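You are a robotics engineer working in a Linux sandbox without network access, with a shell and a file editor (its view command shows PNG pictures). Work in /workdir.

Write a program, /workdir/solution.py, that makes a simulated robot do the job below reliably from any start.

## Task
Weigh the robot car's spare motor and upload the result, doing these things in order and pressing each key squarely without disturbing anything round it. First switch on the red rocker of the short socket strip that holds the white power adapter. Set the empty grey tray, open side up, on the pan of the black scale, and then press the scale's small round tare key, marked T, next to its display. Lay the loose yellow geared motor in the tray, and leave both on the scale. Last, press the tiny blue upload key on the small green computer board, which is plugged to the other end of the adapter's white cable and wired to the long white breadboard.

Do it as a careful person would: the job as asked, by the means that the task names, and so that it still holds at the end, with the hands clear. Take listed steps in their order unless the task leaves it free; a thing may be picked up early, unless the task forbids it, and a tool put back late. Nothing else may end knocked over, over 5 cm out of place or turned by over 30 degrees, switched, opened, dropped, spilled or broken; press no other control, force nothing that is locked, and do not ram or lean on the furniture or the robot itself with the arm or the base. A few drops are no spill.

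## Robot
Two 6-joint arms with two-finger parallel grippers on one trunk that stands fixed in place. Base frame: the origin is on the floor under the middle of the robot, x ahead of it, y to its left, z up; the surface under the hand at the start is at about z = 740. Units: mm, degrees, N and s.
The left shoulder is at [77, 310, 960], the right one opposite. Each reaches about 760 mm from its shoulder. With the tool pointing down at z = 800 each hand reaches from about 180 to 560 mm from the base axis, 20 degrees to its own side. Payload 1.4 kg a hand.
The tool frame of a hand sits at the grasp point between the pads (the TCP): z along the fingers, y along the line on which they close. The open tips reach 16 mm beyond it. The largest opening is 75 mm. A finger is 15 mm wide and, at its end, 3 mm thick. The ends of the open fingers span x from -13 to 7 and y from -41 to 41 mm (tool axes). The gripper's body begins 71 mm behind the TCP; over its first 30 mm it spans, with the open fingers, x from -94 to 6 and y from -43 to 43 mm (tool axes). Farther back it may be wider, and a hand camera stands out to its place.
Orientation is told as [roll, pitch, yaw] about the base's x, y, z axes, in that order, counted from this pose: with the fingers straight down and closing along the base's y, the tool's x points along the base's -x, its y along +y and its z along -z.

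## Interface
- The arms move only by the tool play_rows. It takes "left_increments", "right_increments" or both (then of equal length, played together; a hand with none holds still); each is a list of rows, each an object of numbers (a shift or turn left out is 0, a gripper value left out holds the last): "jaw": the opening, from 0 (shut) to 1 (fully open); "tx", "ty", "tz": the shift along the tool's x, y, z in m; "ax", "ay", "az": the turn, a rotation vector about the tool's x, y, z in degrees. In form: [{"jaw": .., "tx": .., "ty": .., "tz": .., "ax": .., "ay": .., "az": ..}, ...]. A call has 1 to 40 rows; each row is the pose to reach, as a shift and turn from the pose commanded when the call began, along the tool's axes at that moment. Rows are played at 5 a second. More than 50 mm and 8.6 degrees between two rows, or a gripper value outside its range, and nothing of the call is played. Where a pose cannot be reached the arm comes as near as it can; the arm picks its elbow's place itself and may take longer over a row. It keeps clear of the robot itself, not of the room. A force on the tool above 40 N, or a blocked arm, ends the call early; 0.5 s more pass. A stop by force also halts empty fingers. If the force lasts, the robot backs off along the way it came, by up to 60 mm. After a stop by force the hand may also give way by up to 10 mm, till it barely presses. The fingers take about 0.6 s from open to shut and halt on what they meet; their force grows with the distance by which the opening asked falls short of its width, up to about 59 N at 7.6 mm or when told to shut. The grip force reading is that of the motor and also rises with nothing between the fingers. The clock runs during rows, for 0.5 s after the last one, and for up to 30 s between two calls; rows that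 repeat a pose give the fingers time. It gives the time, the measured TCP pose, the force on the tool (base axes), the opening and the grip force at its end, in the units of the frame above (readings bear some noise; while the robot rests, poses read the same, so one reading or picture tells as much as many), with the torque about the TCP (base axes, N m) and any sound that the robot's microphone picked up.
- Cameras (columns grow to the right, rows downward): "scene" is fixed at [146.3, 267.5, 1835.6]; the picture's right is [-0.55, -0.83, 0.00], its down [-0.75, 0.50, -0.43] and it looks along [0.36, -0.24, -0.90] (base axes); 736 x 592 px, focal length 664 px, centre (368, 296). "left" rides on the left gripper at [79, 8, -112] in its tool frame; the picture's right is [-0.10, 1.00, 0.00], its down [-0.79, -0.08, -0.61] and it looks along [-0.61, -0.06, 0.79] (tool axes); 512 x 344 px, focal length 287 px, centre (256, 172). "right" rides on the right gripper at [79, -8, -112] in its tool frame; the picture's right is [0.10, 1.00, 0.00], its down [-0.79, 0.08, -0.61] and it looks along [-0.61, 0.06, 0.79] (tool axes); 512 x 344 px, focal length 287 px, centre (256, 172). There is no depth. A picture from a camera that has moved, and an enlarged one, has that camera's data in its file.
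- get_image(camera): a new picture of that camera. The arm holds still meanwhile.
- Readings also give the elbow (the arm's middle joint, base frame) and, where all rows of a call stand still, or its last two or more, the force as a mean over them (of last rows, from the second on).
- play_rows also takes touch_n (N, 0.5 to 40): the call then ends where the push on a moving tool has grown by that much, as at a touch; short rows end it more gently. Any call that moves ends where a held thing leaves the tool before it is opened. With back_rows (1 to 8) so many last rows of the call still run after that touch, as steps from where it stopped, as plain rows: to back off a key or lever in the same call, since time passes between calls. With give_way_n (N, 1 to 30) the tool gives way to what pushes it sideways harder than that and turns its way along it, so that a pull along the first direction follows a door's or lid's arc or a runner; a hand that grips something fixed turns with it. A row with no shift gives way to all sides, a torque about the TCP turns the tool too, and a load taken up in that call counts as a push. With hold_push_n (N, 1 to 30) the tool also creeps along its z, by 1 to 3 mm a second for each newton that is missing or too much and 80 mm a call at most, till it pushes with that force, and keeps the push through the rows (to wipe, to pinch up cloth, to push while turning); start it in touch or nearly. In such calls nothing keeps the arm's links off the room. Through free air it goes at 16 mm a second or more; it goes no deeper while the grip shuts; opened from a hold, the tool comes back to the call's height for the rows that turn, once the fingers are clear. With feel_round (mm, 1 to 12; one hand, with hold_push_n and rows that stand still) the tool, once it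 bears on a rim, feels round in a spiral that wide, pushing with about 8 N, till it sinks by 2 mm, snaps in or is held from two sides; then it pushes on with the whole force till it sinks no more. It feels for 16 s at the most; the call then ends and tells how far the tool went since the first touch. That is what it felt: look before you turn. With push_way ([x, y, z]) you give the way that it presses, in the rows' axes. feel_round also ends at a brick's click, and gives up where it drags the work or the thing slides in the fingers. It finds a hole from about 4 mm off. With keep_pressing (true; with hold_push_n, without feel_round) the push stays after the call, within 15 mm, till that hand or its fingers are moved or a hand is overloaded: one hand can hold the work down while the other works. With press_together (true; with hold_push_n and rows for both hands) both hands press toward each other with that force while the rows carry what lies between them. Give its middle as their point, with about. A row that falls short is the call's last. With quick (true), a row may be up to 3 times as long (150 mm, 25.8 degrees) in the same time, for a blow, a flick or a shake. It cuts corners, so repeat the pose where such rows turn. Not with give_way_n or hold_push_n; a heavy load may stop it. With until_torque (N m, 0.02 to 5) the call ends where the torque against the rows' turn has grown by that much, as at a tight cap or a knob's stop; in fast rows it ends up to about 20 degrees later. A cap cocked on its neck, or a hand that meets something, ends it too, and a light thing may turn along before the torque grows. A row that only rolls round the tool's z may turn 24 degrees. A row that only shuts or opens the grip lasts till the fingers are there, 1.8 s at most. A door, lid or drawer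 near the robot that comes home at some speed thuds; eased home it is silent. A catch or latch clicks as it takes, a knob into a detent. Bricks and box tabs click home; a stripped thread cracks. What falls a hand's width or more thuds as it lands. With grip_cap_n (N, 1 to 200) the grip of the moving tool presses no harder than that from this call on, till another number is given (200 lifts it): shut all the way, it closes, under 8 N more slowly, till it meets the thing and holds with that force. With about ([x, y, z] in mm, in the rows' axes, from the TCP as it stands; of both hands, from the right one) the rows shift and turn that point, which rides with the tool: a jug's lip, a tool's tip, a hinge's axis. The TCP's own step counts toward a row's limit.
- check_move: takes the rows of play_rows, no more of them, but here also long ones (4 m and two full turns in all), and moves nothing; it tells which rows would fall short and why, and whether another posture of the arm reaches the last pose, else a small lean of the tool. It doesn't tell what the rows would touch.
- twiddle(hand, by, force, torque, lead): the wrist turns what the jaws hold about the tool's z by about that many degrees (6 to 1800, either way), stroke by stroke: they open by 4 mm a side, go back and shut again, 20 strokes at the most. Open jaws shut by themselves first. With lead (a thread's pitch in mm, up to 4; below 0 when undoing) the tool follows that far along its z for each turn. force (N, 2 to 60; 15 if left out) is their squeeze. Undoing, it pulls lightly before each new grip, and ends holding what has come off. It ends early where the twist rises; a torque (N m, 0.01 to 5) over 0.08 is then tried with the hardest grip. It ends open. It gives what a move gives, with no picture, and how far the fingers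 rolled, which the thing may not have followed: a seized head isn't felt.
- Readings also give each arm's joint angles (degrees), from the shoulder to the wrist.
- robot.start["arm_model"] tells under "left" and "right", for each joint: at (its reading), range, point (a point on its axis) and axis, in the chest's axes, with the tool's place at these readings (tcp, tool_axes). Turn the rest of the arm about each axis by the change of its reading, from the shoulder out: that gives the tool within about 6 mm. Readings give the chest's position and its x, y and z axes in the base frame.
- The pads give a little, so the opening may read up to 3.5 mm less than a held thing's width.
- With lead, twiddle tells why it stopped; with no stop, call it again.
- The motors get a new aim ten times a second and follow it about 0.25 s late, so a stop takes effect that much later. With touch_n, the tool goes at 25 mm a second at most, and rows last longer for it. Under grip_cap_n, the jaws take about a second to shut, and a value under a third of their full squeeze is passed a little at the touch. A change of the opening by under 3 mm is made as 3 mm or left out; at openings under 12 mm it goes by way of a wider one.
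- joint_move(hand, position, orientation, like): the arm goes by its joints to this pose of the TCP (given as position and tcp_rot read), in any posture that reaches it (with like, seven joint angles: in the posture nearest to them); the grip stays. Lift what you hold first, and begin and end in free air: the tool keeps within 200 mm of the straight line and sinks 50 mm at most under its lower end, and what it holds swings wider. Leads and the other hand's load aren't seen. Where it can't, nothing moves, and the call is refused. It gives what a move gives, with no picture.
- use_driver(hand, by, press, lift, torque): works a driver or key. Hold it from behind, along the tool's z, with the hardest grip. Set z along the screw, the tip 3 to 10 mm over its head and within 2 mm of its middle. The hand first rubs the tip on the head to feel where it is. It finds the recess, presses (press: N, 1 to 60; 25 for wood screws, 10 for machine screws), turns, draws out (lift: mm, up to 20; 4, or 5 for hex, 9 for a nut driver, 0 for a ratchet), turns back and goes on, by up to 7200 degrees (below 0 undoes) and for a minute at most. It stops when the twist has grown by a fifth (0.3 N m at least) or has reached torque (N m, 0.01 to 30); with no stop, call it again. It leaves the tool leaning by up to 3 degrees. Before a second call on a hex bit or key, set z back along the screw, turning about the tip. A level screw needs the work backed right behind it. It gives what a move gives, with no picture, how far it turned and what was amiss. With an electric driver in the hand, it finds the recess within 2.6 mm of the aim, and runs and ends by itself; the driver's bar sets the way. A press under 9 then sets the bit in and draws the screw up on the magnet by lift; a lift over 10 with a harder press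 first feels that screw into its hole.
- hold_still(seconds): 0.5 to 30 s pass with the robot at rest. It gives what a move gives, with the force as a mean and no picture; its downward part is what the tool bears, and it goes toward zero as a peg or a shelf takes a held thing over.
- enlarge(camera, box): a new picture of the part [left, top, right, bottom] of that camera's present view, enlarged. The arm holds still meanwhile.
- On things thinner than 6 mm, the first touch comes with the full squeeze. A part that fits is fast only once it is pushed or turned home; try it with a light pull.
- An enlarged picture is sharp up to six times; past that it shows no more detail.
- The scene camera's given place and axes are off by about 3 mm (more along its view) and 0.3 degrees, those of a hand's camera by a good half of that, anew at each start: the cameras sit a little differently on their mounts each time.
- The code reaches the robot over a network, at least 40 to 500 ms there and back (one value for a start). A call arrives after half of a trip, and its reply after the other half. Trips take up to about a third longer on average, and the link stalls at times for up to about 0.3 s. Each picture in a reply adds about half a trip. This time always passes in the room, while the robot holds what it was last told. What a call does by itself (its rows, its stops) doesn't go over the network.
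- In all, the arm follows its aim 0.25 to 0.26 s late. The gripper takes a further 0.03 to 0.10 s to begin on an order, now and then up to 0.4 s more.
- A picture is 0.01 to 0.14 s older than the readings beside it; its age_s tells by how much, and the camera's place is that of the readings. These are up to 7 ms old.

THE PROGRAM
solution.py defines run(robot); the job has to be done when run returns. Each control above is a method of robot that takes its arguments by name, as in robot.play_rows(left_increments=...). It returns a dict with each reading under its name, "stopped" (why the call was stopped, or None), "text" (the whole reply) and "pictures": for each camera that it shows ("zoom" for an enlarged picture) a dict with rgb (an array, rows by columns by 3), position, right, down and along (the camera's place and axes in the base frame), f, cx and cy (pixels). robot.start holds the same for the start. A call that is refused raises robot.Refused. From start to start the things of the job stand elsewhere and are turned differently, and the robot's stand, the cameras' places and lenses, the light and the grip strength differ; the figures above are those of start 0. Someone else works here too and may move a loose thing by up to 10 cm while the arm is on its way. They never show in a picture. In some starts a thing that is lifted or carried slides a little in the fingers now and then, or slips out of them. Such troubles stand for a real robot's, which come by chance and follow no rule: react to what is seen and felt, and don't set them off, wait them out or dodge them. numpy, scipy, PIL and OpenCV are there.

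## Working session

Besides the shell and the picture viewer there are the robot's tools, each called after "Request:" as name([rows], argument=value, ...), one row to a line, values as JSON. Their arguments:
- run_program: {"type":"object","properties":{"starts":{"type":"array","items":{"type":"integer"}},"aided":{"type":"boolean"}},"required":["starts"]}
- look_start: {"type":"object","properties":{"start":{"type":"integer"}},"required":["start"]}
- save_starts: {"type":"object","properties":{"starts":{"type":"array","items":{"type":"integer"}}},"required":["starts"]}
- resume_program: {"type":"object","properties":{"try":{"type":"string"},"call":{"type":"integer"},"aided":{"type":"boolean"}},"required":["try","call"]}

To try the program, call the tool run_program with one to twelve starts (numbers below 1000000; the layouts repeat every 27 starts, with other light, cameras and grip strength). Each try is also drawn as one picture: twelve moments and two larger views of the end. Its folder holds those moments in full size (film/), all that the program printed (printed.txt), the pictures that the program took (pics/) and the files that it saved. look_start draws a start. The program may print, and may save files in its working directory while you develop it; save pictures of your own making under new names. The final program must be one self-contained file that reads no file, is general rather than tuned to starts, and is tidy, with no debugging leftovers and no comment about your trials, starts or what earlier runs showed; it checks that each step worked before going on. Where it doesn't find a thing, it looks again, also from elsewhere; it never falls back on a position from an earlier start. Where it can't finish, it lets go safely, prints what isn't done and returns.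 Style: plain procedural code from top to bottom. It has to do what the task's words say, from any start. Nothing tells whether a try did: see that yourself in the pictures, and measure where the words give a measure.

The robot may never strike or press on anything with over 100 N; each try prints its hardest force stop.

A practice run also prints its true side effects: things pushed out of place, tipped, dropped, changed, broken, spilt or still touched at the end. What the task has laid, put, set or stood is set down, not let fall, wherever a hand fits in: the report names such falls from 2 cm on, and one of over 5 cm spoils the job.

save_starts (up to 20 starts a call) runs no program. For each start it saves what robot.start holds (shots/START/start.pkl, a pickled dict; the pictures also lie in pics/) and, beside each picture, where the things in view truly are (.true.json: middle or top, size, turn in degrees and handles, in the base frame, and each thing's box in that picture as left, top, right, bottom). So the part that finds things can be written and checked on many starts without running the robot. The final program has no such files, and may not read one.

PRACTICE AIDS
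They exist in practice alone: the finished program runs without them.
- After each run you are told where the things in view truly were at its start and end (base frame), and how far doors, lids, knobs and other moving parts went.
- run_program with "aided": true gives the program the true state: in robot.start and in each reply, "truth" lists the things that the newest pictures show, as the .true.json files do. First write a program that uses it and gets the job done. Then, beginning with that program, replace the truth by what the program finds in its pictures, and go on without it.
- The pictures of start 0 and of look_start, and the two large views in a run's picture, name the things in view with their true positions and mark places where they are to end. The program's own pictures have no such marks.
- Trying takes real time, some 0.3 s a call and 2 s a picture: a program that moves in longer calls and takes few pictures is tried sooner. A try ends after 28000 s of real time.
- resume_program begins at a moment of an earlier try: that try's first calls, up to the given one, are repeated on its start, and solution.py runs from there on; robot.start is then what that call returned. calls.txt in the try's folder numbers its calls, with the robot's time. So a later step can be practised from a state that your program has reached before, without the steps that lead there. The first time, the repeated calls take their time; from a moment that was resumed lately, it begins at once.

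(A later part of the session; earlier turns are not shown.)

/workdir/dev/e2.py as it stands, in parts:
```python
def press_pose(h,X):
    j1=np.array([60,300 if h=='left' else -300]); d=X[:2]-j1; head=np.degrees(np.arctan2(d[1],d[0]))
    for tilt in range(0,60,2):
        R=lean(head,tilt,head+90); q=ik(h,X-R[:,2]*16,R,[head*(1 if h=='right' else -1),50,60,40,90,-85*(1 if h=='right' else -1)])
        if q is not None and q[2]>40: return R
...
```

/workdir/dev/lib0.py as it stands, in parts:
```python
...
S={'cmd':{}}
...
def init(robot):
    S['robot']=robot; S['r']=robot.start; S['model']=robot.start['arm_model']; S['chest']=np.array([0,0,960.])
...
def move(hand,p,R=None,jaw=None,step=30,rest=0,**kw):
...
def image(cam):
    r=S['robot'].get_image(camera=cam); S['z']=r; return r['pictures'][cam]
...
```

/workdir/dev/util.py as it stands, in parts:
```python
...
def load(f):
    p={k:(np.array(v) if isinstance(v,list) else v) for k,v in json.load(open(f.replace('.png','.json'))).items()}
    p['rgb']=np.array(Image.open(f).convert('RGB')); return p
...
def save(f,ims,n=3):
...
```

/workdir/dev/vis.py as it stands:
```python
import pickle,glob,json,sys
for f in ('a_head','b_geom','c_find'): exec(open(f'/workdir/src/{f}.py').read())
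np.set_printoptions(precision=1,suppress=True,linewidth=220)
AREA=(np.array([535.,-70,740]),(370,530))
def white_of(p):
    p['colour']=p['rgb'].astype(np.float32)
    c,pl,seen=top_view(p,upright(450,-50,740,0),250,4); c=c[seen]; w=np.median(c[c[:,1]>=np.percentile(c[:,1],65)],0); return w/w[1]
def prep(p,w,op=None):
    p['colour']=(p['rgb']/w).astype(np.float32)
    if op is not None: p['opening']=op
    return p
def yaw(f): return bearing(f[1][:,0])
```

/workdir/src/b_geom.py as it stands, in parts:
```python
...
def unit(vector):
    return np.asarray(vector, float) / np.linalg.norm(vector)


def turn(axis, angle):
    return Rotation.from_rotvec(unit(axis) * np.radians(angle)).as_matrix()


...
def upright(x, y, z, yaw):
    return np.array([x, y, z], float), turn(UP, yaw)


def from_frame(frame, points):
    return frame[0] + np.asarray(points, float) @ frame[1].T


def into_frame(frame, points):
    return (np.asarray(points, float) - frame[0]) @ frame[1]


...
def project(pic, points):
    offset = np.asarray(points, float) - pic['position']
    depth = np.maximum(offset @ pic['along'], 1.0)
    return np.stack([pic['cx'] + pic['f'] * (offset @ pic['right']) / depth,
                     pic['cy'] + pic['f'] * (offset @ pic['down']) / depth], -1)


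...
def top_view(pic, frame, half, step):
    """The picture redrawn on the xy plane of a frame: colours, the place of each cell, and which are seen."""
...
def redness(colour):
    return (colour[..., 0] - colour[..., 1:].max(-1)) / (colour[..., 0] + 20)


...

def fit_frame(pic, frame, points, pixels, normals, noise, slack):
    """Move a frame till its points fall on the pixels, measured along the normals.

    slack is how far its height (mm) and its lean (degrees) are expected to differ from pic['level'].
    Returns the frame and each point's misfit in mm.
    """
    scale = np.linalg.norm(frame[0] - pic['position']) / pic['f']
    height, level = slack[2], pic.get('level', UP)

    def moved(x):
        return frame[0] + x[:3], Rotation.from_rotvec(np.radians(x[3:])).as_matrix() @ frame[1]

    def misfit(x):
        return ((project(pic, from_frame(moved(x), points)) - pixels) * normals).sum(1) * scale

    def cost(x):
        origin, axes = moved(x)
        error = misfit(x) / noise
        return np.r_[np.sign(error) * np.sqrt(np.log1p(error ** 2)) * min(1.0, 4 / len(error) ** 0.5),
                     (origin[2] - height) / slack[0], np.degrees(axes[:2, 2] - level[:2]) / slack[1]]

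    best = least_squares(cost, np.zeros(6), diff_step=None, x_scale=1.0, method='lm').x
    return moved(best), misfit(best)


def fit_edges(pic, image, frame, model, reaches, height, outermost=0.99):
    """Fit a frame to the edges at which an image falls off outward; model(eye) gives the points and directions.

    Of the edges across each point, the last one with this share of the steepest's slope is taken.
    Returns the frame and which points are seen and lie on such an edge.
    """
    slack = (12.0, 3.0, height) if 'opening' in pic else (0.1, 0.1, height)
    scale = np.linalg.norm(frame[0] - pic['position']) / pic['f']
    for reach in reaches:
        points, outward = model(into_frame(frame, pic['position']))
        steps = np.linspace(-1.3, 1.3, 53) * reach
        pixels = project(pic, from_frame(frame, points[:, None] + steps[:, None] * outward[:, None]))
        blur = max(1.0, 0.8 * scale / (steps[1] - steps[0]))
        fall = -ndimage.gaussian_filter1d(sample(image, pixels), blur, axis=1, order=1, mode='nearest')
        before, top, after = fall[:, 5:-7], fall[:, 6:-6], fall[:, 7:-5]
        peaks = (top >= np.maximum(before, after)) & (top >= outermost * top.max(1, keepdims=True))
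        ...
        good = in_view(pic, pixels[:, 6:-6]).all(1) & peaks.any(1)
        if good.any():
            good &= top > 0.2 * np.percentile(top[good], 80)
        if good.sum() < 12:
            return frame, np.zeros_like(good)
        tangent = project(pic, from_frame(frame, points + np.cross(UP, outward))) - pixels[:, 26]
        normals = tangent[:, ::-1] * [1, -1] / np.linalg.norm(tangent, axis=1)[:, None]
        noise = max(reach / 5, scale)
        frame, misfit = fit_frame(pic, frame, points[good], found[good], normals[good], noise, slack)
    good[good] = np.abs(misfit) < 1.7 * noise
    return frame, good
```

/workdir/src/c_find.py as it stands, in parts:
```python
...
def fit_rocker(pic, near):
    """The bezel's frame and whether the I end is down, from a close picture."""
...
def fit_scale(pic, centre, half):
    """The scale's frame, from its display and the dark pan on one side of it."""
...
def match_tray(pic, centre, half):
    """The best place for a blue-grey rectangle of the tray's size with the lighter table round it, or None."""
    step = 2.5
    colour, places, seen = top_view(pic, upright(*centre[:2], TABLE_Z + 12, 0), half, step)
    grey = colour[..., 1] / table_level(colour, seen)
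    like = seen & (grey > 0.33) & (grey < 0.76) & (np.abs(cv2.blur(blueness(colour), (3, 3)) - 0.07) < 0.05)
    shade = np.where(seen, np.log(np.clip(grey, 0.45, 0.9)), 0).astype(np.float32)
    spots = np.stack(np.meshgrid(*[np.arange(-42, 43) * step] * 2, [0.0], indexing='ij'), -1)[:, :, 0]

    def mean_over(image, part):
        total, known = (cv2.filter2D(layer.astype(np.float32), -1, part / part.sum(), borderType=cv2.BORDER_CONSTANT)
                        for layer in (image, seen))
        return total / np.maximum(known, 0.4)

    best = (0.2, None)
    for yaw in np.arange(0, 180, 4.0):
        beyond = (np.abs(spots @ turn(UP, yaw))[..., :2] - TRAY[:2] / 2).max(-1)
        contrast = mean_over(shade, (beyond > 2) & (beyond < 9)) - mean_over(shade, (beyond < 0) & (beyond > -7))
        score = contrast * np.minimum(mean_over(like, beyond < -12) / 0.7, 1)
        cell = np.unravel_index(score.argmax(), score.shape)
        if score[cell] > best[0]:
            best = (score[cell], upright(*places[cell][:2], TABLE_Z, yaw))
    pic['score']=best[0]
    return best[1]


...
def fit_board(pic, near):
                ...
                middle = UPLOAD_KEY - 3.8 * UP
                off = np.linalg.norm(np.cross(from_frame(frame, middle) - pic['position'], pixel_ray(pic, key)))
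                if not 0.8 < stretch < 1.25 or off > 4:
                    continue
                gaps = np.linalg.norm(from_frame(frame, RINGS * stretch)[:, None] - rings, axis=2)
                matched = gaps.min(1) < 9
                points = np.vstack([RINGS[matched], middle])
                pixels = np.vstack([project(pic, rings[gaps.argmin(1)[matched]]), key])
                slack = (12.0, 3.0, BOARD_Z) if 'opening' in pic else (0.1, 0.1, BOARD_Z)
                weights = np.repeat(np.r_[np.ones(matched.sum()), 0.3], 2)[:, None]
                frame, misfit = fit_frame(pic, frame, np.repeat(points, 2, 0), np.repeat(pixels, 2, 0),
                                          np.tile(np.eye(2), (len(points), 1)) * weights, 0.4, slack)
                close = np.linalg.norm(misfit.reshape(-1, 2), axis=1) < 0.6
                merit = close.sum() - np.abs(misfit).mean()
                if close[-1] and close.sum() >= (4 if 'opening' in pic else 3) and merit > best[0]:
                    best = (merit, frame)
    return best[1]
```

View /workdir/dev/b.png

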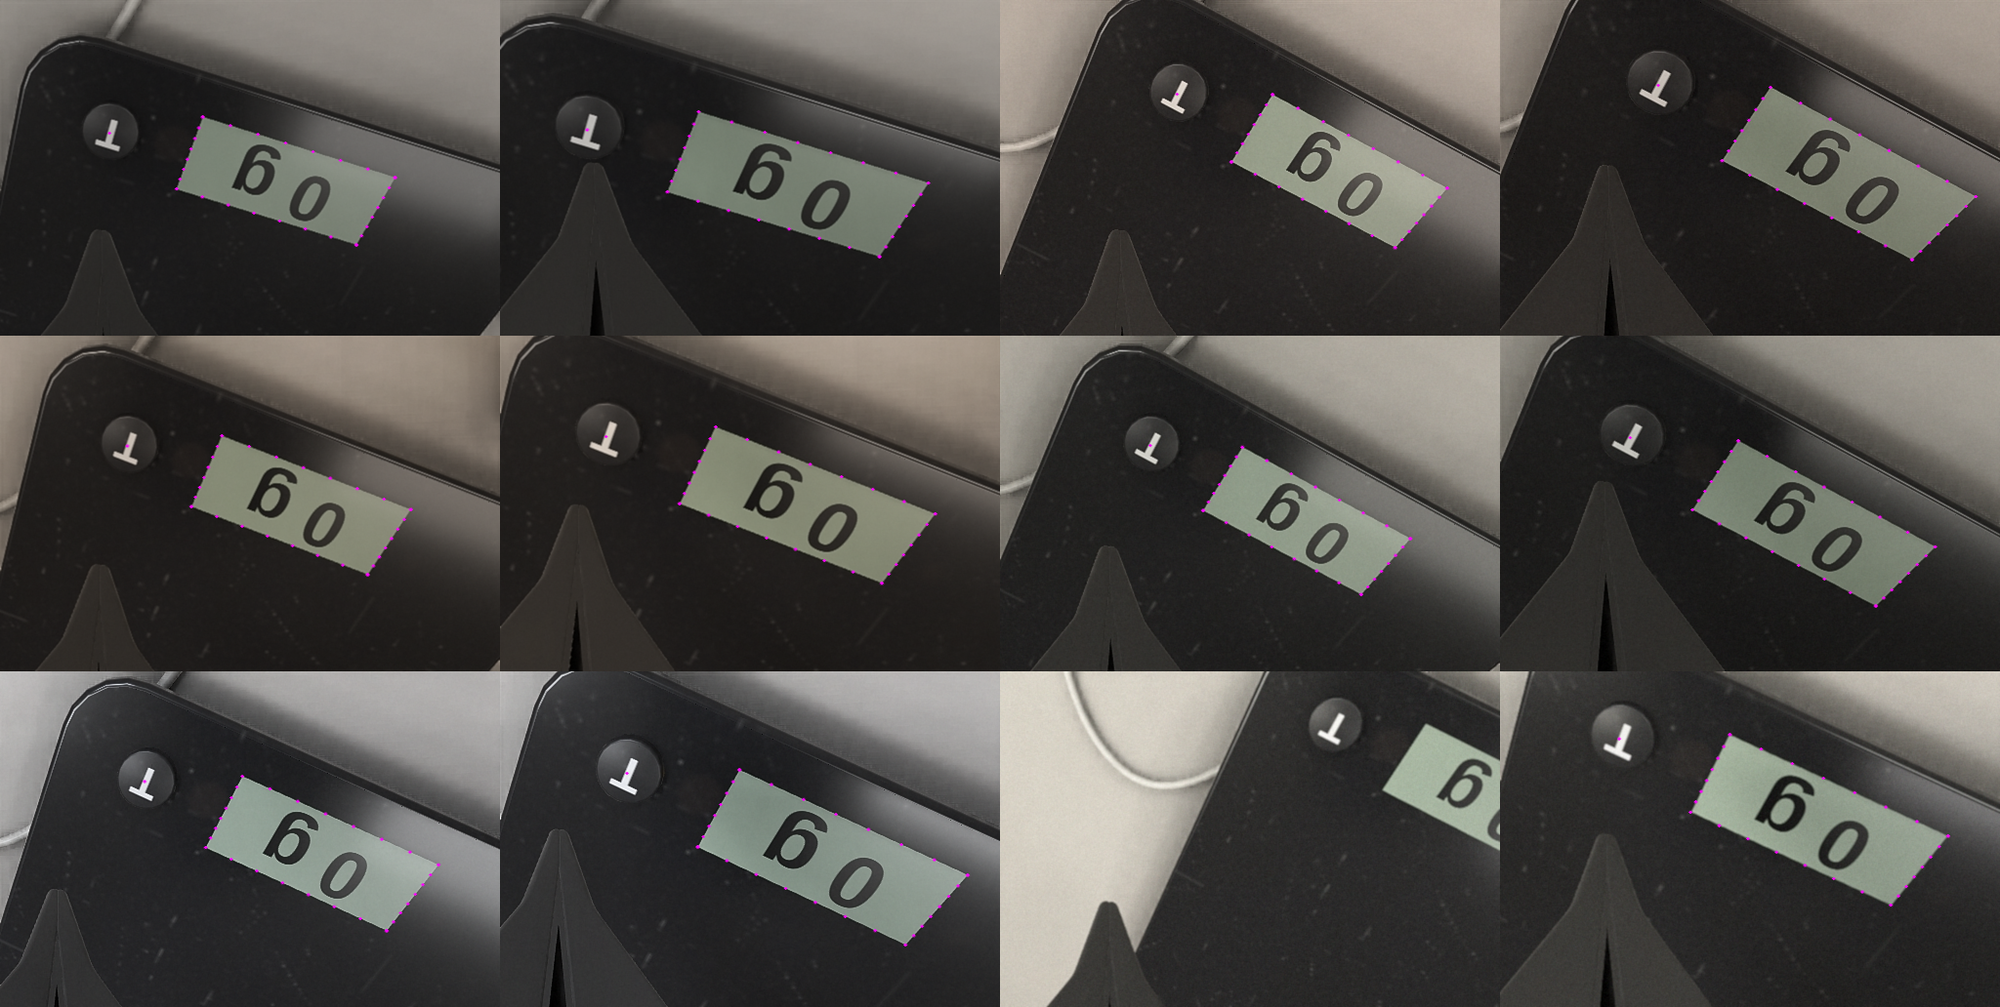

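View /workdir/dev/a.png

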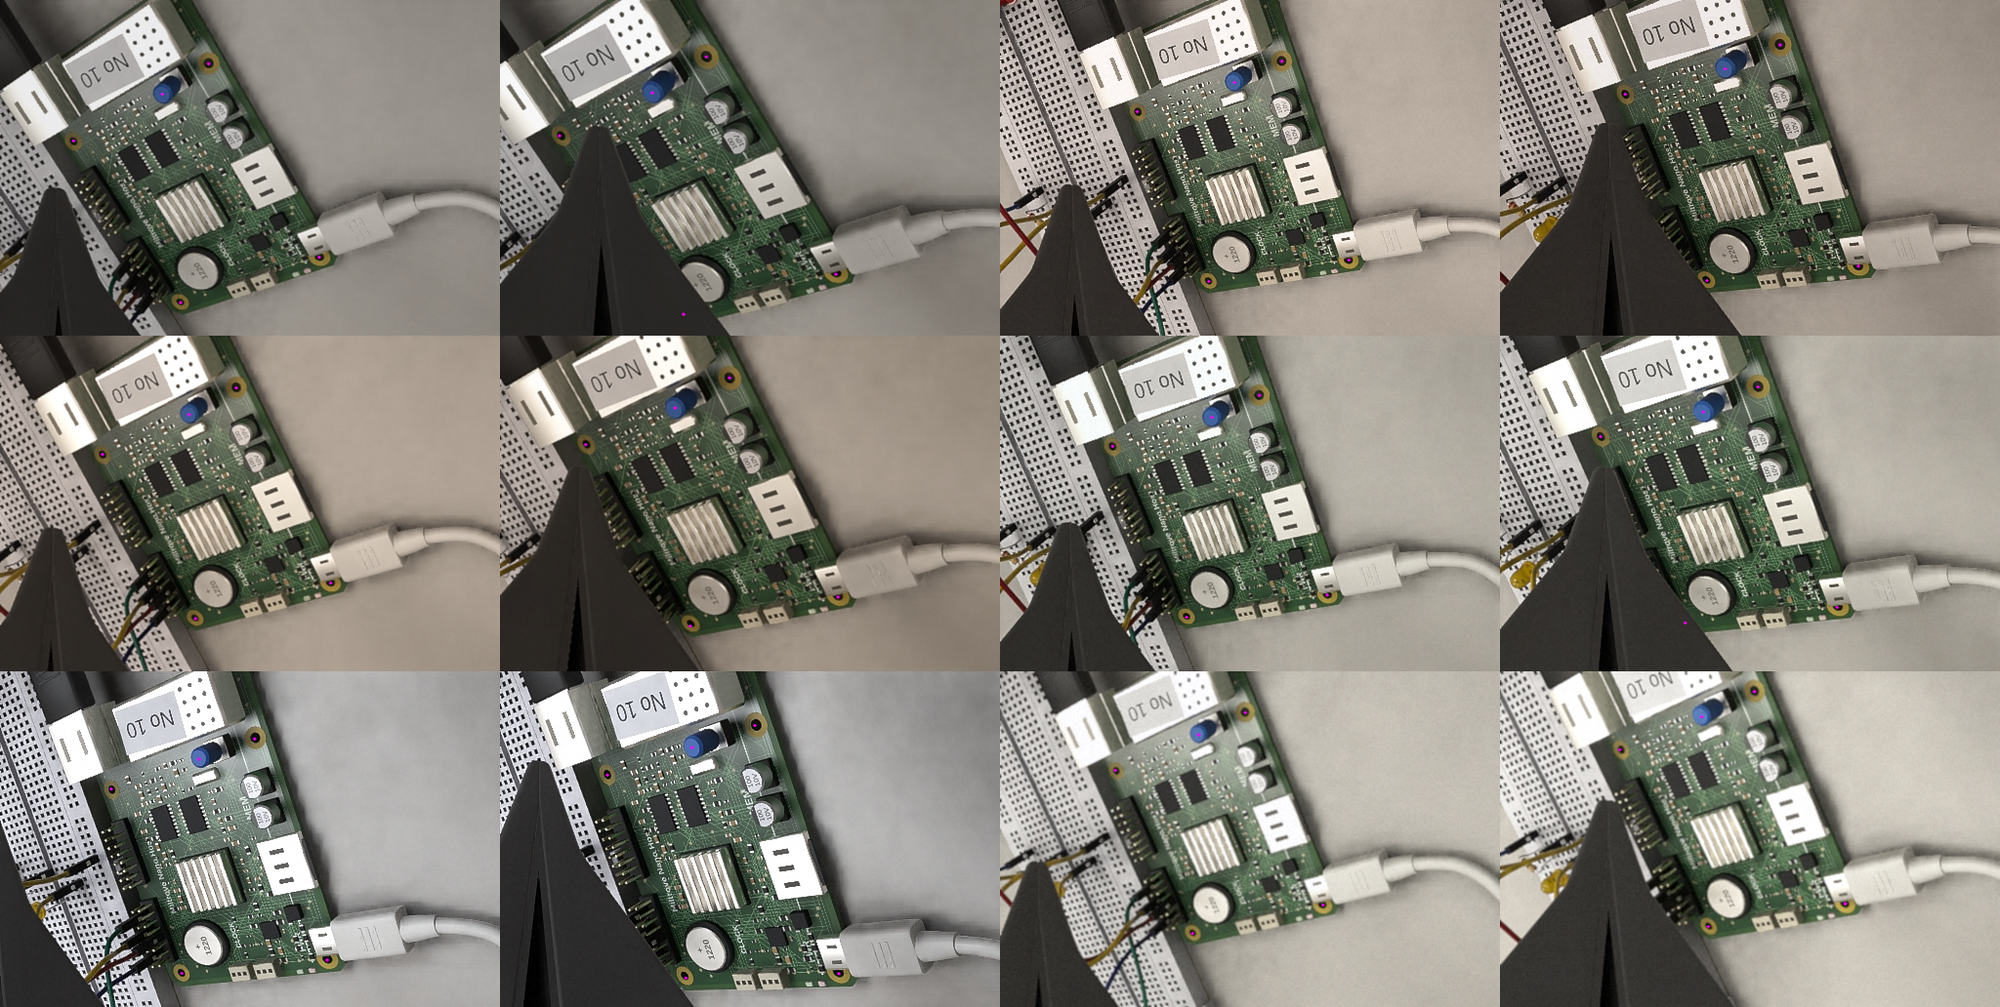

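```bash
cd /workdir/dev; cat > t12.py <<'E'
from vis import *
d=pickle.load(open(f'../runs/007_start28/data.pkl','rb'))
for e in d['D']:
    if e['tag'] in('tare','tare_z','key','key_z'): print(e['tag'],e['pose'][0],e['q'],e['pic']['position'],e['pic']['along']*10,e['pic'].get('age_s'))
E
python3 t12.py; sed -n 14,30p ../runs/007_start28/calls.txt | cut -c1-200
```

```text
tare [ 585.7 -157.1  846.9] [ 20.1  65.4  35.   71.3  90.8 -84.8] [ 600.4 -234.7  963.1] [-0.8  6.1 -7.9] 0.072
tare_z [ 585.7 -157.1  846.9] [ 20.1  65.4  35.   71.3  90.8 -84.8] [ 600.9 -234.5  962.9] [-0.8  6.1 -7.9] 0.08
tare [ 589.2 -155.7  808. ] [ 20.1  65.6  43.6  61.4  90.8 -84.8] [ 600.8 -234.6  920.7] [-0.8  6.1 -7.9] 0.079
tare_z [ 589.2 -155.7  808. ] [ 20.1  65.6  43.6  61.4  90.8 -84.8] [ 601.7 -234.3  922.1] [-0.8  6.1 -7.9] 0.093
key [ 692.7 -319.5  846.8] [  2.8  67.   38.5  44.6  92.2 -85.6] [ 642.5 -397.2  950.7] [ 3.8  6.  -7.1] 0.069
key_z [ 692.7 -319.5  846.8] [  2.8  67.   38.5  44.6  92.2 -85.6] [ 641.3 -397.5  947.4] [ 3.7  6.  -7.1] 0.083
key [ 693.3 -319.1  808.4] [  2.8  68.6  44.3  37.   92.2 -85.5] [ 641.1 -396.8  908.5] [ 3.7  6.  -7.1] 0.096
key_z [ 693.3 -319.1  808.4] [  2.8  68.6  44.3  37.   92.2 -85.5] [ 641.1 -396.8  908.5] [ 3.7  6.  -7.1] 0.09
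14 9.7 s enlarge
15 11.5 s play_rows
16 13.1 s joint_move
17 14.7 s joint_move
18 16.1 s play_rows
19 16.3 s get_image
20 16.6 s enlarge
21 17.7 s play_rows
22 17.9 s get_image
23 18.2 s enlarge
24 18.5 s enlarge
25 20.3 s play_rows
26 21.8 s joint_move
27 23.3 s play_rows
28 23.4 s get_image
29 23.7 s enlarge
30 24.9 s play_rows
```

```bash
cd /workdir/dev; cat > t12.py <<'E'
from vis import *
from util import save
d=pickle.load(open(f'../runs/007_start28/data.pkl','rb')); ims=[]
tare=np.array(d['T']['kitchen scale tare button']['centre']); print(tare)
for e in d['D']:
    if e['tag'] in('tare','key'):
        im=e['pic']['rgb'].copy()
        for X in (tare+[0,0,2],tare+[107,-163,-4],tare+[-140,196,-1],tare+[30,196,-1]):
            u=project(e['pic'],X); cv2.circle(im,(int(u[0]),int(u[1])),3,(255,0,255),-1)
        ims.append(im)
save('a.png',ims,2)
E
python3 t12.py; ls ../runs/007_start28 ../runs | head -40
```

```text
[ 595. -156.  759.]
../runs:
003_start4
004_start4
005_start4
006_start0
006_start6
006_start8
007_start0
007_start11
007_start13
007_start25
007_start28
007_start9

../runs/007_start28:
calls.txt
data.pkl
film
film.png
pics
printed.txt
solution.py
```

View /workdir/dev/a.png

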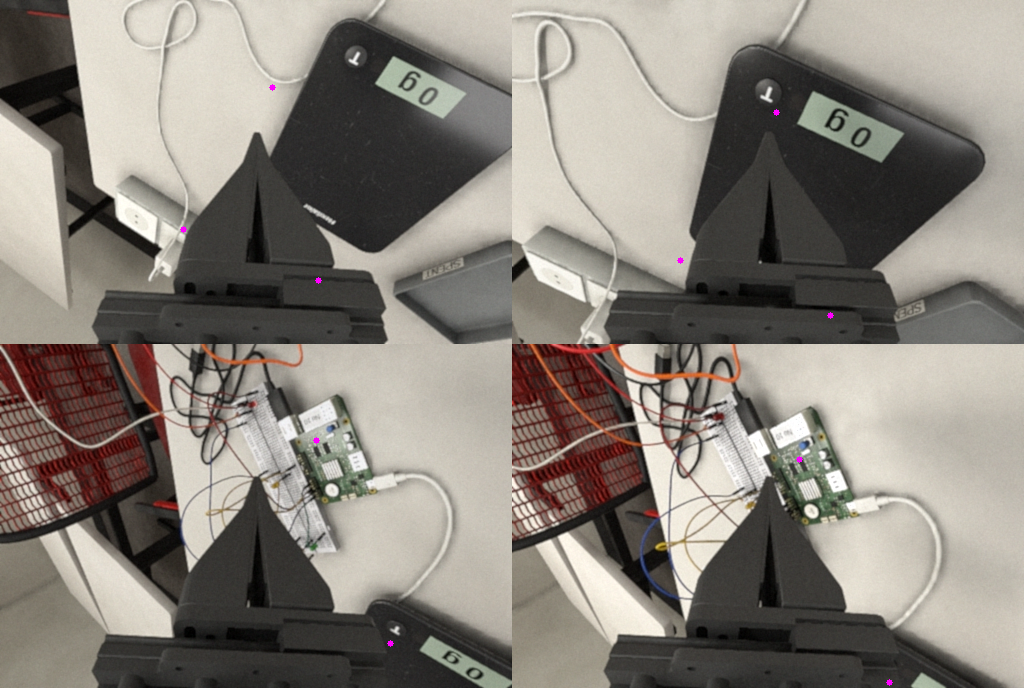

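```bash
cd /workdir/dev; cat > t12.py <<'E'
from vis import *
from util import save
d=pickle.load(open(f'../runs/007_start28/data.pkl','rb')); ims=[]
for k,t in d['T'].items(): print(k,t['centre'],t.get('yaw'))
for e in d['D']:
    if e['tag'] in('tare','scene'):
        p=prep(e['pic'],np.ones(3))
        c,pl,seen=top_view(p,upright(600,0,745,0),(300,330),1.0)
        ims.append((c*seen[...,None])[::-1,::-1].astype(np.uint8))
save('a.png',ims,3)
E
python3 t12.py
```

```text
short socket rail switch [619.0, 235.0, 784.0] None
grey recycling tray [339.0, 14.0, 751.0] 79.0Traceback (most recent call last):
  File "/workdir/dev/t12.py", line 4, in <module>
    for k,t in d['T'].items(): print(k,t['centre'],t.get('yaw'))
                                       ~^^^^^^^^^^
KeyError: 'centre'
```

View /workdir/dev/a.png

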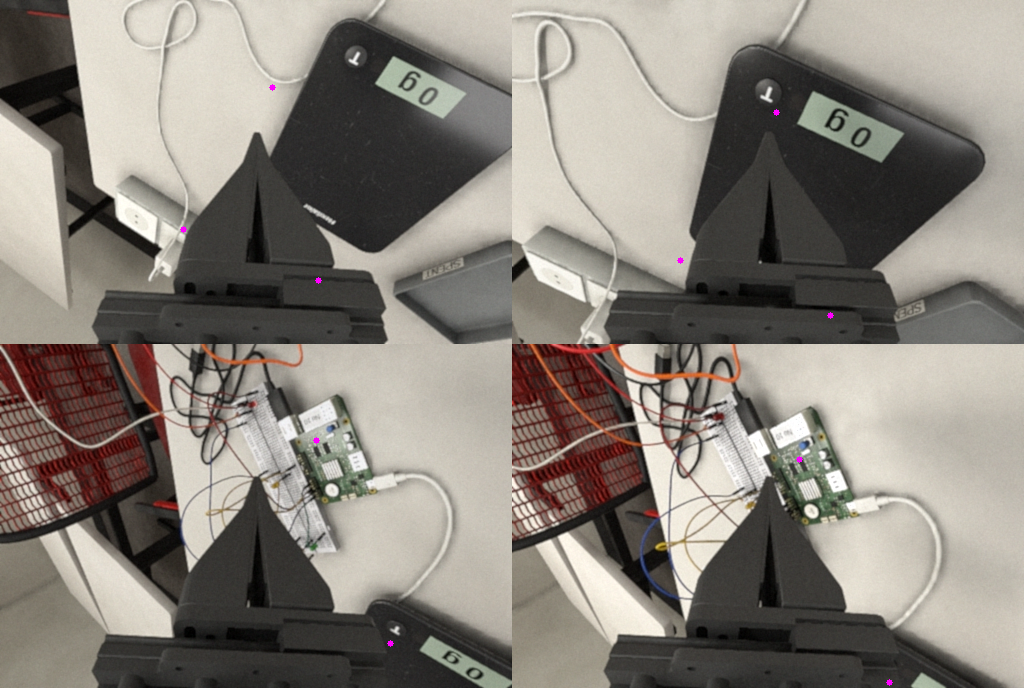

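```bash
cd /workdir/dev; sed -i '/^for k,t in d/d' t12.py; python3 t12.py
```

```text
(no output)
```

View /workdir/dev/a.png

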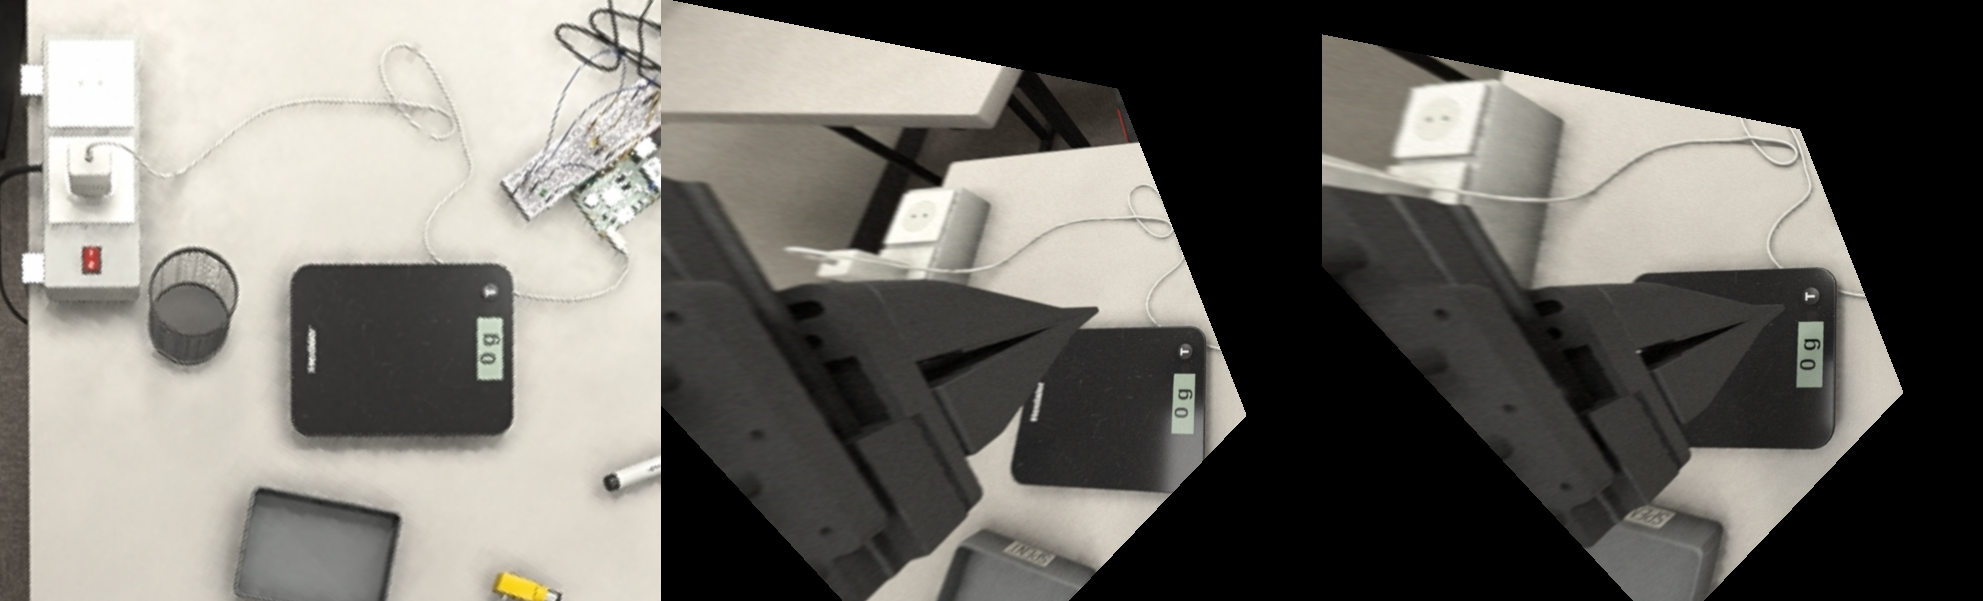

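```bash
cd /workdir/dev; cat > t12.py <<'E'
from vis import *
import vis
ff=vis.fit_frame
vis.fit_frame=lambda pic,frame,points,pixels,normals,noise,slack: ff(pic,frame,points,pixels,normals,noise,(200,60,slack[2]))
for n in (28,9,0):
  d=pickle.load(open(f'../runs/007_start{n}/data.pkl','rb')); ims=[]
  tare=np.array(d['T']['kitchen scale tare button']['centre'])
  p=[e for e in d['D'] if e['tag']=='tray'][0]['pic']; c=p['rgb'][:130].reshape(-1,3).astype(float); g=c[:,1]; w=np.median(c[(g>np.percentile(g,50))&(g<np.percentile(g,90))],0); w/=w[1]
  for e in d['D']:
    if e['tag'] in('tare','tare_z'):
        p=prep(e['pic'],w,0); f=fit_scale(p,tare-[55,0,0],(120,120))
        if f: 
            cam=into_frame(f,p['position'])+tare-[55,0,1]
            print(n,e['tag'],'true-read cam',cam-p['position'],'rot',np.degrees(Rotation.from_matrix(f[1].T).as_rotvec()),e['q'],p['f'])
E
python3 t12.py; cat ../runs/007_start28/printed.txt | head
```

```text
28 tare true-read cam [-1.1 10.3 42.3] rot [  5.2 -12.1  -0.4] [ 20.1  65.4  35.   71.3  90.8 -84.8] 286.8
28 tare true-read cam [-26.4   4.8   5.2] rot [ 0.4 -5.3 -0.7] [ 20.1  65.6  43.6  61.4  90.8 -84.8] 286.8
28 tare_z true-read cam [-27.1   0.4   5.9] rot [ 2.  -6.3 -1.1] [ 20.1  65.6  43.6  61.4  90.8 -84.8] 704.7
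9 tare true-read cam [-1.3  6.6  2.3] rot [ 1.2 -2.8  2.9] [ 20.1  64.3  36.2  69.4  90.8 -85. ] 286.8
9 tare_z true-read cam [-1.9  4.7  2.7] rot [ 1.7 -3.   2.8] [ 20.1  64.3  36.2  69.4  90.8 -85. ] 704.7
9 tare true-read cam [-0.5  4.1  1.8] rot [ 1.9 -2.9  2.8] [ 20.1  65.3  43.1  61.   90.8 -85. ] 286.8
9 tare_z true-read cam [-0.9  3.4  2.5] rot [ 2.  -3.   2.7] [ 20.1  65.3  43.1  61.   90.8 -85. ] 704.7
0 tare true-read cam [-10.9   3.3  -3.6] rot [-2.3  1.8 -6.1] [ 20.3  64.7  35.5  69.5  90.9 -84.9] 286.8
0 tare_z true-read cam [-10.5  -1.5  -4. ] rot [-1.1  1.9 -6.1] [ 20.3  64.7  35.5  69.5  90.9 -84.9] 704.7
0 tare true-read cam [-8.7 -1.  -5.6] rot [-1.3  2.6 -5.9] [ 20.2  65.7  42.8  60.9  90.9 -85. ] 286.8
0 tare_z true-read cam [-10.   -2.8  -4.5] rot [-0.9  2.1 -6.1] [ 20.2  65.7  42.8  60.9  90.9 -85. ] 704.7
```

```bash
cd /workdir; cat > dev/e3.py <<'E'
def run(robot):
    init(robot); D=[]; h='right'
    def keep(tag):
        p=image(h); r=S['z']; D.append(dict(tag=tag,pic=p,q=np.array(r[h+'_joint angles'])[J],t=r['time_s'],p=r[h+'_position']))
    X=np.array([595,-156,761.]); R=press_pose(h,X); S['cmd'][h]=(X+[0,0,70]-R[:,2]*16,R)
    keep('0'); robot.hold_still(seconds=1); keep('1'); robot.hold_still(seconds=3); keep('4')
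    for hh in (62,54,46,38,30,38,46,54,62,70,80,90):
        move(h,X+[0,0,hh]-R[:,2]*16,R); keep(str(hh))
    pickle.dump(D,open('data.pkl','wb'))
E
cat dev/lib0.py > solution.py; echo >> solution.py; sed -n '/^def press_pose/,/^def run/p' dev/e2.py | head -n -1 >> solution.py; cat dev/e3.py >> solution.py
```

```text
(no output)
```

Request:
resume_program(try="007_start28", call=18, aided=true)

```text
start 28: the program crashed; ended at 17 s after 1 calls; force stops 0; side effects: none; picture: runs/008_start28/film.png
truly, at the start (base frame, mm): short socket rail switch middle [619.0, 235.0, 784.0], turned to -12.0 degrees (shut -12.0, open 12.0); grey recycling tray middle [339.0, 14.0, 751.0], turned 79.0 degrees; kitchen scale pan top [540.0, -52.0, 758.0], turned 0.0 degrees; kitchen scale tare button middle [595.0, -156.0, 759.0], slid to -0.0 (shut 0.0, open 2.0); geared motor middle [301.0, -195.0, 751.0], turned -19.0 degrees; grey recycling tray floor top [339.0, 14.0, 742.0], turned 79.0 degrees; marker pen middle [430.0, -340.0, 749.0], turned -70.0 degrees; kitchen scale middle [540.0, -70.0, 749.0], turned 0.0 degrees
truly, at the end (base frame, mm): short socket rail switch middle [619.0, 235.0, 784.0], turned to -12.0 degrees (shut -12.0, open 12.0); grey recycling tray middle [339.0, 14.0, 751.0], turned 79.0 degrees; kitchen scale pan top [540.0, -52.0, 758.0], turned 0.0 degrees; kitchen scale tare button middle [595.0, -156.0, 759.0], slid to -0.0 (shut 0.0, open 2.0); geared motor middle [301.0, -195.0, 751.0], turned -19.0 degrees; grey recycling tray floor top [339.0, 14.0, 742.0], turned 79.0 degrees; kitchen scale middle [540.0, -70.0, 749.0], turned 0.0 degrees; jumper wire middle [755.0, -226.0, 815.0]; white power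 cable middle [724.0, -47.0, 754.0]; jumper wire middle [741.0, -302.0, 800.0]; long breadboard middle [740.0, -255.0, 751.0], turned -54.0 degrees; single-board computer middle [701.0, -293.0, 750.0], turned -54.0 degrees; flat data plug middle [750.0, -327.0, 754.0], turned 36.0 degrees; jumper wire middle [802.0, -344.0, 828.0]; pen pot middle [570.0, 140.0, 789.0], turned -90.0 degrees; marker pen middle [430.0, -340.0, 749.0], turned -70.0 degrees
truly, parts that move: short socket rail switch turns from -12 (shut) to 12 (open) degrees: -12 at the start, -12 to -12 on the way, -12 at the end; kitchen scale tare button slides from 0 (shut) to 2 (open) mm: -0 at the start, -0 to -0 on the way, -0 at the end
Traceback (most recent call last):
  File "solution.py", line 70, in run
    keep('0'); robot.hold_still(seconds=1); keep('1'); robot.hold_still(seconds=3); keep('4')
    ~~~~^^^^^
  File "solution.py", line 68, in keep
    p=image(h); r=S['z']; D.append(dict(tag=tag,pic=p,q=np.array(r[h+'_joint angles'])[J],t=r['time_s'],p=r[h+'_position']))
                                                                 ~^^^^^^^^^^^^^^^^^^^
KeyError: 'right_joint angles'
```

```bash
cd /workdir; sed -i "s/p=image(h); r=S\['z'\]; D.append/p=image(h); r=S['r']; D.append/; s/robot.hold_still(seconds=1)/S['r']=robot.hold_still(seconds=1)/; s/robot.hold_still(seconds=3)/S['r']=robot.hold_still(seconds=3)/" solution.py
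```

```text
(no output)
```

Request:
resume_program(try="007_start28", call=18, aided=true)

```text
start 28: the program ran to its end; ended at 37 s after 29 calls; force stops 0; side effects: none; picture: runs/009_start28/film.png
truly, at the start (base frame, mm): short socket rail switch middle [619.0, 235.0, 784.0], turned to -12.0 degrees (shut -12.0, open 12.0); grey recycling tray middle [339.0, 14.0, 751.0], turned 79.0 degrees; kitchen scale pan top [540.0, -52.0, 758.0], turned 0.0 degrees; kitchen scale tare button middle [595.0, -156.0, 759.0], slid to -0.0 (shut 0.0, open 2.0); geared motor middle [301.0, -195.0, 751.0], turned -19.0 degrees; grey recycling tray floor top [339.0, 14.0, 742.0], turned 79.0 degrees; marker pen middle [430.0, -340.0, 749.0], turned -70.0 degrees; kitchen scale middle [540.0, -70.0, 749.0], turned 0.0 degrees
truly, at the end (base frame, mm): short socket rail switch middle [619.0, 235.0, 784.0], turned to -12.0 degrees (shut -12.0, open 12.0); grey recycling tray middle [339.0, 14.0, 751.0], turned 79.0 degrees; kitchen scale pan top [540.0, -52.0, 758.0], turned 0.0 degrees; kitchen scale tare button middle [595.0, -156.0, 759.0], slid to -0.0 (shut 0.0, open 2.0); geared motor middle [301.0, -195.0, 751.0], turned -19.0 degrees; grey recycling tray floor top [339.0, 14.0, 742.0], turned 79.0 degrees; kitchen scale middle [540.0, -70.0, 749.0], turned 0.0 degrees; jumper wire middle [721.0, -273.0, 810.0]; jumper wire middle [742.0, -244.0, 812.0]; jumper wire middle [755.0, -226.0, 815.0]; white power cable middle [724.0, -47.0, 754.0]; long breadboard middle [740.0, -255.0, 751.0], turned -54.0 degrees; jumper wire middle [741.0, -302.0, 800.0]; single-board computer middle [701.0, -293.0, 750.0], turned -54.0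 degrees; marker pen middle [430.0, -340.0, 749.0], turned -70.0 degrees; flat data plug middle [750.0, -327.0, 754.0], turned 36.0 degrees
truly, parts that move: short socket rail switch turns from -12 (shut) to 12 (open) degrees: -12 at the start, -12 to -12 on the way, -12 at the end; kitchen scale tare button slides from 0 (shut) to 2 (open) mm: -0 at the start, -0 to -0 on the way, -0 at the end
```

```bash
cd /workdir/dev; cat > t12.py <<'E'
from vis import *
import vis
ff=vis.fit_frame
vis.fit_frame=lambda pic,frame,points,pixels,normals,noise,slack: ff(pic,frame,points,pixels,normals,noise,(200,60,slack[2]))
D=pickle.load(open(sorted(glob.glob('../runs/*_start28/data.pkl'))[-1],'rb')); tare=np.array([595,-156,759.])
c=D[0]['pic']['rgb'][:130,100:250].reshape(-1,3).astype(float); w=np.median(c,0); w/=w[1]
for e in D:
    p=prep(e['pic'],w,0); f=fit_scale(p,tare-[55,0,0],(120,120))
    if f: print(e['tag'],e['t'],'true-read cam',into_frame(f,p['position'])+tare-[55,0,1]-p['position'],'rot',np.degrees(Rotation.from_matrix(f[1].T).as_rotvec()),'key',from_frame(f,TARE_KEY)-tare,e['q'],e['p'])
E
python3 t12.py
```

```text
0 16.1 true-read cam [-5.8 19.5 46. ] rot [  2.8 -12.8  -0.5] key [-50.2 -31.8 -40.2] [ 20.1  65.4  35.   71.3  90.8 -84.8] [585.6, -157.1, 846.8]
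1 18.2 true-read cam [-30.4  12.4   6.3] rot [-1.3 -6.3 -0.9] key [ 6.7 -7.5 -4.2] [ 20.1  65.5  34.5  70.4  90.8 -84.8] [590.1, -155.3, 849.1]
4 22.1 true-read cam [-25.1  10.1   3.8] rot [-0.5 -5.  -0.5] key [ 6.9 -8.2 -2.2] [ 20.   65.5  34.6  70.4  90.8 -84.8] [590.1, -155.6, 848.9]
62 23.3 true-read cam [-26.4   9.3   5.1] rot [-0.2 -5.5 -0.4] key [ 6.7 -8.3 -3.8] [ 20.   64.5  37.5  67.7  90.8 -84.8] [591.8, -155.0, 844.4]
54 24.5 true-read cam [-25.7   8.1   5.4] rot [-0.  -5.6 -0.6] key [ 6.1 -7.9 -4.3] [ 20.1  64.6  38.8  66.1  90.8 -84.8] [592.8, -154.2, 838.4]
46 25.7 true-read cam [-26.9   7.6   6.2] rot [ 0.2 -6.1 -0.8] key [ 5.7 -8.1 -5.5] [ 20.   64.3  40.9  64.1  90.8 -84.8] [593.5, -155.2, 832.2]
38 26.9 true-read cam [-27.3   4.7   6.4] rot [ 1.  -6.4 -0.9] key [ 5.9 -7.6 -6.7] [ 20.   64.9  41.8  62.7  90.8 -84.8] [593.4, -155.0, 822.2]
30 28.0 true-read cam [-25.7   6.    7. ] rot [ 0.4 -6.2 -1. ] key [ 5.6 -7.2 -6.6] [ 20.   64.9  43.5  61.1  90.8 -84.8] [593.0, -155.0, 815.7]
38 29.1 true-read cam [-22.6   5.3   4.8] rot [ 0.8 -5.  -0.5] key [ 7.  -7.5 -4.6] [ 20.   65.5  42.6  62.2  90.8 -84.8] [590.8, -155.6, 813.5]
46 30.3 true-read cam [-27.5   6.9   6.9] rot [ 0.  -6.3 -0.9] key [ 7.4 -6.7 -6.3] [ 20.   65.9  41.4  63.7  90.8 -84.9] [589.4, -156.3, 815.4]
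54 31.4 true-read cam [-26.3   4.3   4.5] rot [ 0.8 -5.6 -0.8] key [ 8.1 -6.7 -4.7] [ 20.   66.9  38.4  66.2  90.8 -84.8] [589.7, -156.4, 819.5]
62 32.7 true-read cam [-29.4   6.6   5.8] rot [ 0.  -6.2 -0.9] key [ 8.  -6.5 -5.1] [ 20.   66.6  37.1  67.6  90.8 -84.9] [590.0, -156.3, 828.0]
70 33.8 true-read cam [-29.8   6.7   6. ] rot [ 0.1 -6.3 -0.8] key [ 7.6 -6.8 -5.4] [ 20.   67.8  33.7  70.5  90.8 -84.9] [588.7, -156.9, 832.2]
80 35.0 true-read cam [-28.    9.1   4.3] rot [-0.5 -5.2 -0.5] key [ 8.5 -7.1 -2.7] [ 20.   67.   31.3  73.1  90.8 -84.9] [588.6, -156.5, 849.1]
90 36.2 true-read cam [-32.9  13.3  10.9] rot [-1.  -7.4 -0.7] key [ 2.7 -9.  -9.2] [ 20.1  69.1  27.2  76.9  90.8 -84.9] [584.1, -157.6, 848.7]
```

```bash
cd /workdir; python3 - <<'E'
s=open('src/b_geom.py').read()
s=s.replace('''def turn(axis, angle):
    return Rotation.from_rotvec(unit(axis) * np.radians(angle)).as_matrix()
''','''def rotation(vector):
    return cv2.Rodrigues(np.radians(np.asarray(vector, float)))[0]


def rotation_vector(matrix):
    return Rotation.from_matrix(matrix).as_rotvec(degrees=True)


def turn(axis, angle):
    return rotation(unit(axis) * angle)
''')
s=s.replace('''def fit_frame(pic, frame, points, pixels, normals, noise, slack):
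    """Move a frame till its points fall on the pixels, measured along the normals.

    slack is how far its height (mm) and its lean (degrees) are expected to differ from pic['level'].
    Returns the frame and each point's misfit in mm.
    """
    scale = np.linalg.norm(frame[0] - pic['position']) / pic['f']
    height, level = slack[2], pic.get('level', UP)
''','''def fit_frame(pic, frame, points, pixels, normals, noise, height):
    """Move a frame that lies about level at a height till its points fall on the pixels, along the normals.

    Returns the frame and each point's misfit in mm.
    """
    scale = np.linalg.norm(frame[0] - pic['position']) / pic['f']
    height_slack, lean_slack = (25.0, 6.0) if 'opening' in pic else (0.1, 0.1)
''')
s=s.replace("Rotation.from_rotvec(np.radians(x[3:])).as_matrix() @ frame[1]","rotation(x[3:]) @ frame[1]")
s=s.replace("(origin[2] - height) / slack[0], np.degrees(axes[:2, 2] - level[:2]) / slack[1]]","(origin[2] - height) / height_slack, np.degrees(axes[:2, 2]) / lean_slack]")
s=s.replace("least_squares(cost, np.zeros(6), diff_step=None, x_scale=1.0, method='lm')","least_squares(cost, np.zeros(6), x_scale=1.0)")
s=s.replace("    slack = (12.0, 3.0, height) if 'opening' in pic else (0.1, 0.1, height)\n","").replace("normals[good], noise, slack)","normals[good], noise, height)")
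open('src/b_geom.py','w').write(s)
s=open('src/c_find.py').read()
s=s.replace("                slack = (12.0, 3.0, BOARD_Z) if 'opening' in pic else (0.1, 0.1, BOARD_Z)\n","").replace("* weights, 0.4, slack)","* weights, 0.4, BOARD_Z)")
s=s.replace("    pic['score']=best[0]\n","")
open('src/c_find.py','w').write(s)
E
cd dev; cat > t13.py <<'E'
from vis import *
from util import save
# calibrate rocker marks, key, tips
ims=[]
for n in (9,11,13,25,28):
    d=pickle.load(open(f'../runs/007_start{n}/data.pkl','rb')); T=d['T']; D=d['D']
    p=[e for e in D if e['tag']=='sw'][0]['pic']; c=p['rgb'][:130].reshape(-1,3).astype(float); g=c[:,1]; w=np.median(c[(g>np.percentile(g,50))&(g<np.percentile(g,90))],0); w/=w[1]
    sw=np.array(T['short socket rail switch']['centre'])
    for e in D:
        if e['tag']=='sw_z':
            p=prep(e['pic'],w,0); f,on=fit_rocker(p,sw)
            if f is None: continue
            face=(from_frame(f,6.5*UP),f[1]); colour,places,seen=top_view(p,face,(8.5,4.4),.05); sp=into_frame(f,places); eye=into_frame(f,p['position']); o=[]
            for end in (1,-1):
                m=sp[(redness(colour)<.2)&(colour[...,1]>1.5*np.median(colour[...,1]))&(sp[...,0]*end>1)].mean(0)
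                o.append(m+(eye-m)*(-m[1]/(eye[1]-m[1])))
            print(n,np.round(o,2).tolist(),f[0]-sw,np.degrees(f[1][:2,2]))
E
python3 t13.py; python3 -c "
import pickle;s=pickle.load(open('../shots/0/start.pkl','rb'));print(s.keys());print(s['arm_model']['right'])"
```

```text
9 [[4.24, 0.0, 8.17], [-6.5, 0.0, 6.05]] [ 0.6 -2.1 -2.4] [0.9 0.3]
9 [[4.21, 0.0, 8.08], [-6.47, 0.0, 5.94]] [ 1.1 -1.8 -2.2] [1.2 0.7]
11 [[4.18, -0.0, 8.15], [-6.53, 0.0, 6.02]] [ 6.5 -0.5  0.6] [-1.6 -0. ]
11 [[4.17, -0.0, 8.09], [-6.49, 0.0, 5.9]] [ 4.5 -0.   1.1] [-1.6  0.3]
13 [[4.21, 0.0, 8.09], [-6.53, 0.0, 5.93]] [ 6.9  3.5 -2.6] [-1.2 -1.8]
13 [[4.21, -0.0, 8.1], [-6.51, 0.0, 5.89]] [ 4.5  1.3 -2. ] [-1.3 -1.8]
25 [[4.21, 0.0, 8.03], [-6.42, 0.0, 5.97]] [3.3 1.  0.5] [-0.7 -0.6]
25 [[4.21, 0.0, 8.04], [-6.37, 0.0, 5.95]] [2.4 0.5 0.6] [-0.9 -1. ]
28 [[4.2, 0.0, 8.2], [-6.52, 0.0, 6.07]] [ 9.   2.  -1.5] [-1.8  1.7]
dict_keys(['stopped', 'text', 'time_s', 'left_position', 'left_tcp_rot', 'left_force', 'left_torque', 'left_opening', 'left_finger_force', 'left_joint angles', 'left_elbow', 'right_position', 'right_tcp_rot', 'right_force', 'right_torque', 'right_opening', 'right_finger_force', 'right_joint angles', 'right_elbow', 'chest position', 'chest axes', 'pictures', 'arm_model'])
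{'at': [29.68, 13.69, 0.0, 81.32, 84.79, 89.51, 29.3], 'range': [[-148.0, 173.0], [-88.0, 118.0], [0.0, 0.0], [2.0, 175.0], [-88.0, 88.0], [2.0, 178.0], [-118.0, 118.0]], 'point': [[60.0, -300.0, -40.9], [77.4, -290.1, 0.0], [77.4, -290.1, 0.0], [131.6, -259.2, 256.5], [348.2, -135.7, 294.9], [382.8, -116.1, 221.0], [348.4, -135.3, 185.6]], 'axis': [[0.0, 0.0, 1.0], [-0.4951, 0.8688, 0.0], [0.0, 0.0, 0.0], [-0.4951, 0.8688, 0.0], [-0.4951, 0.8688, 0.0], [-0.8688, -0.4951, -0.0035], [-0.0011, 0.0091, -1.0]], 'slides': [False, False, False, False, False, False, False], 'tcp': [304.3, -134.4, 54.7], 'tool_axes': [[-1.0, -0.0066, 0.0011], [-0.0066, 0.9999, 0.0091], [-0.0011, 0.0091, -1.0]]}
```

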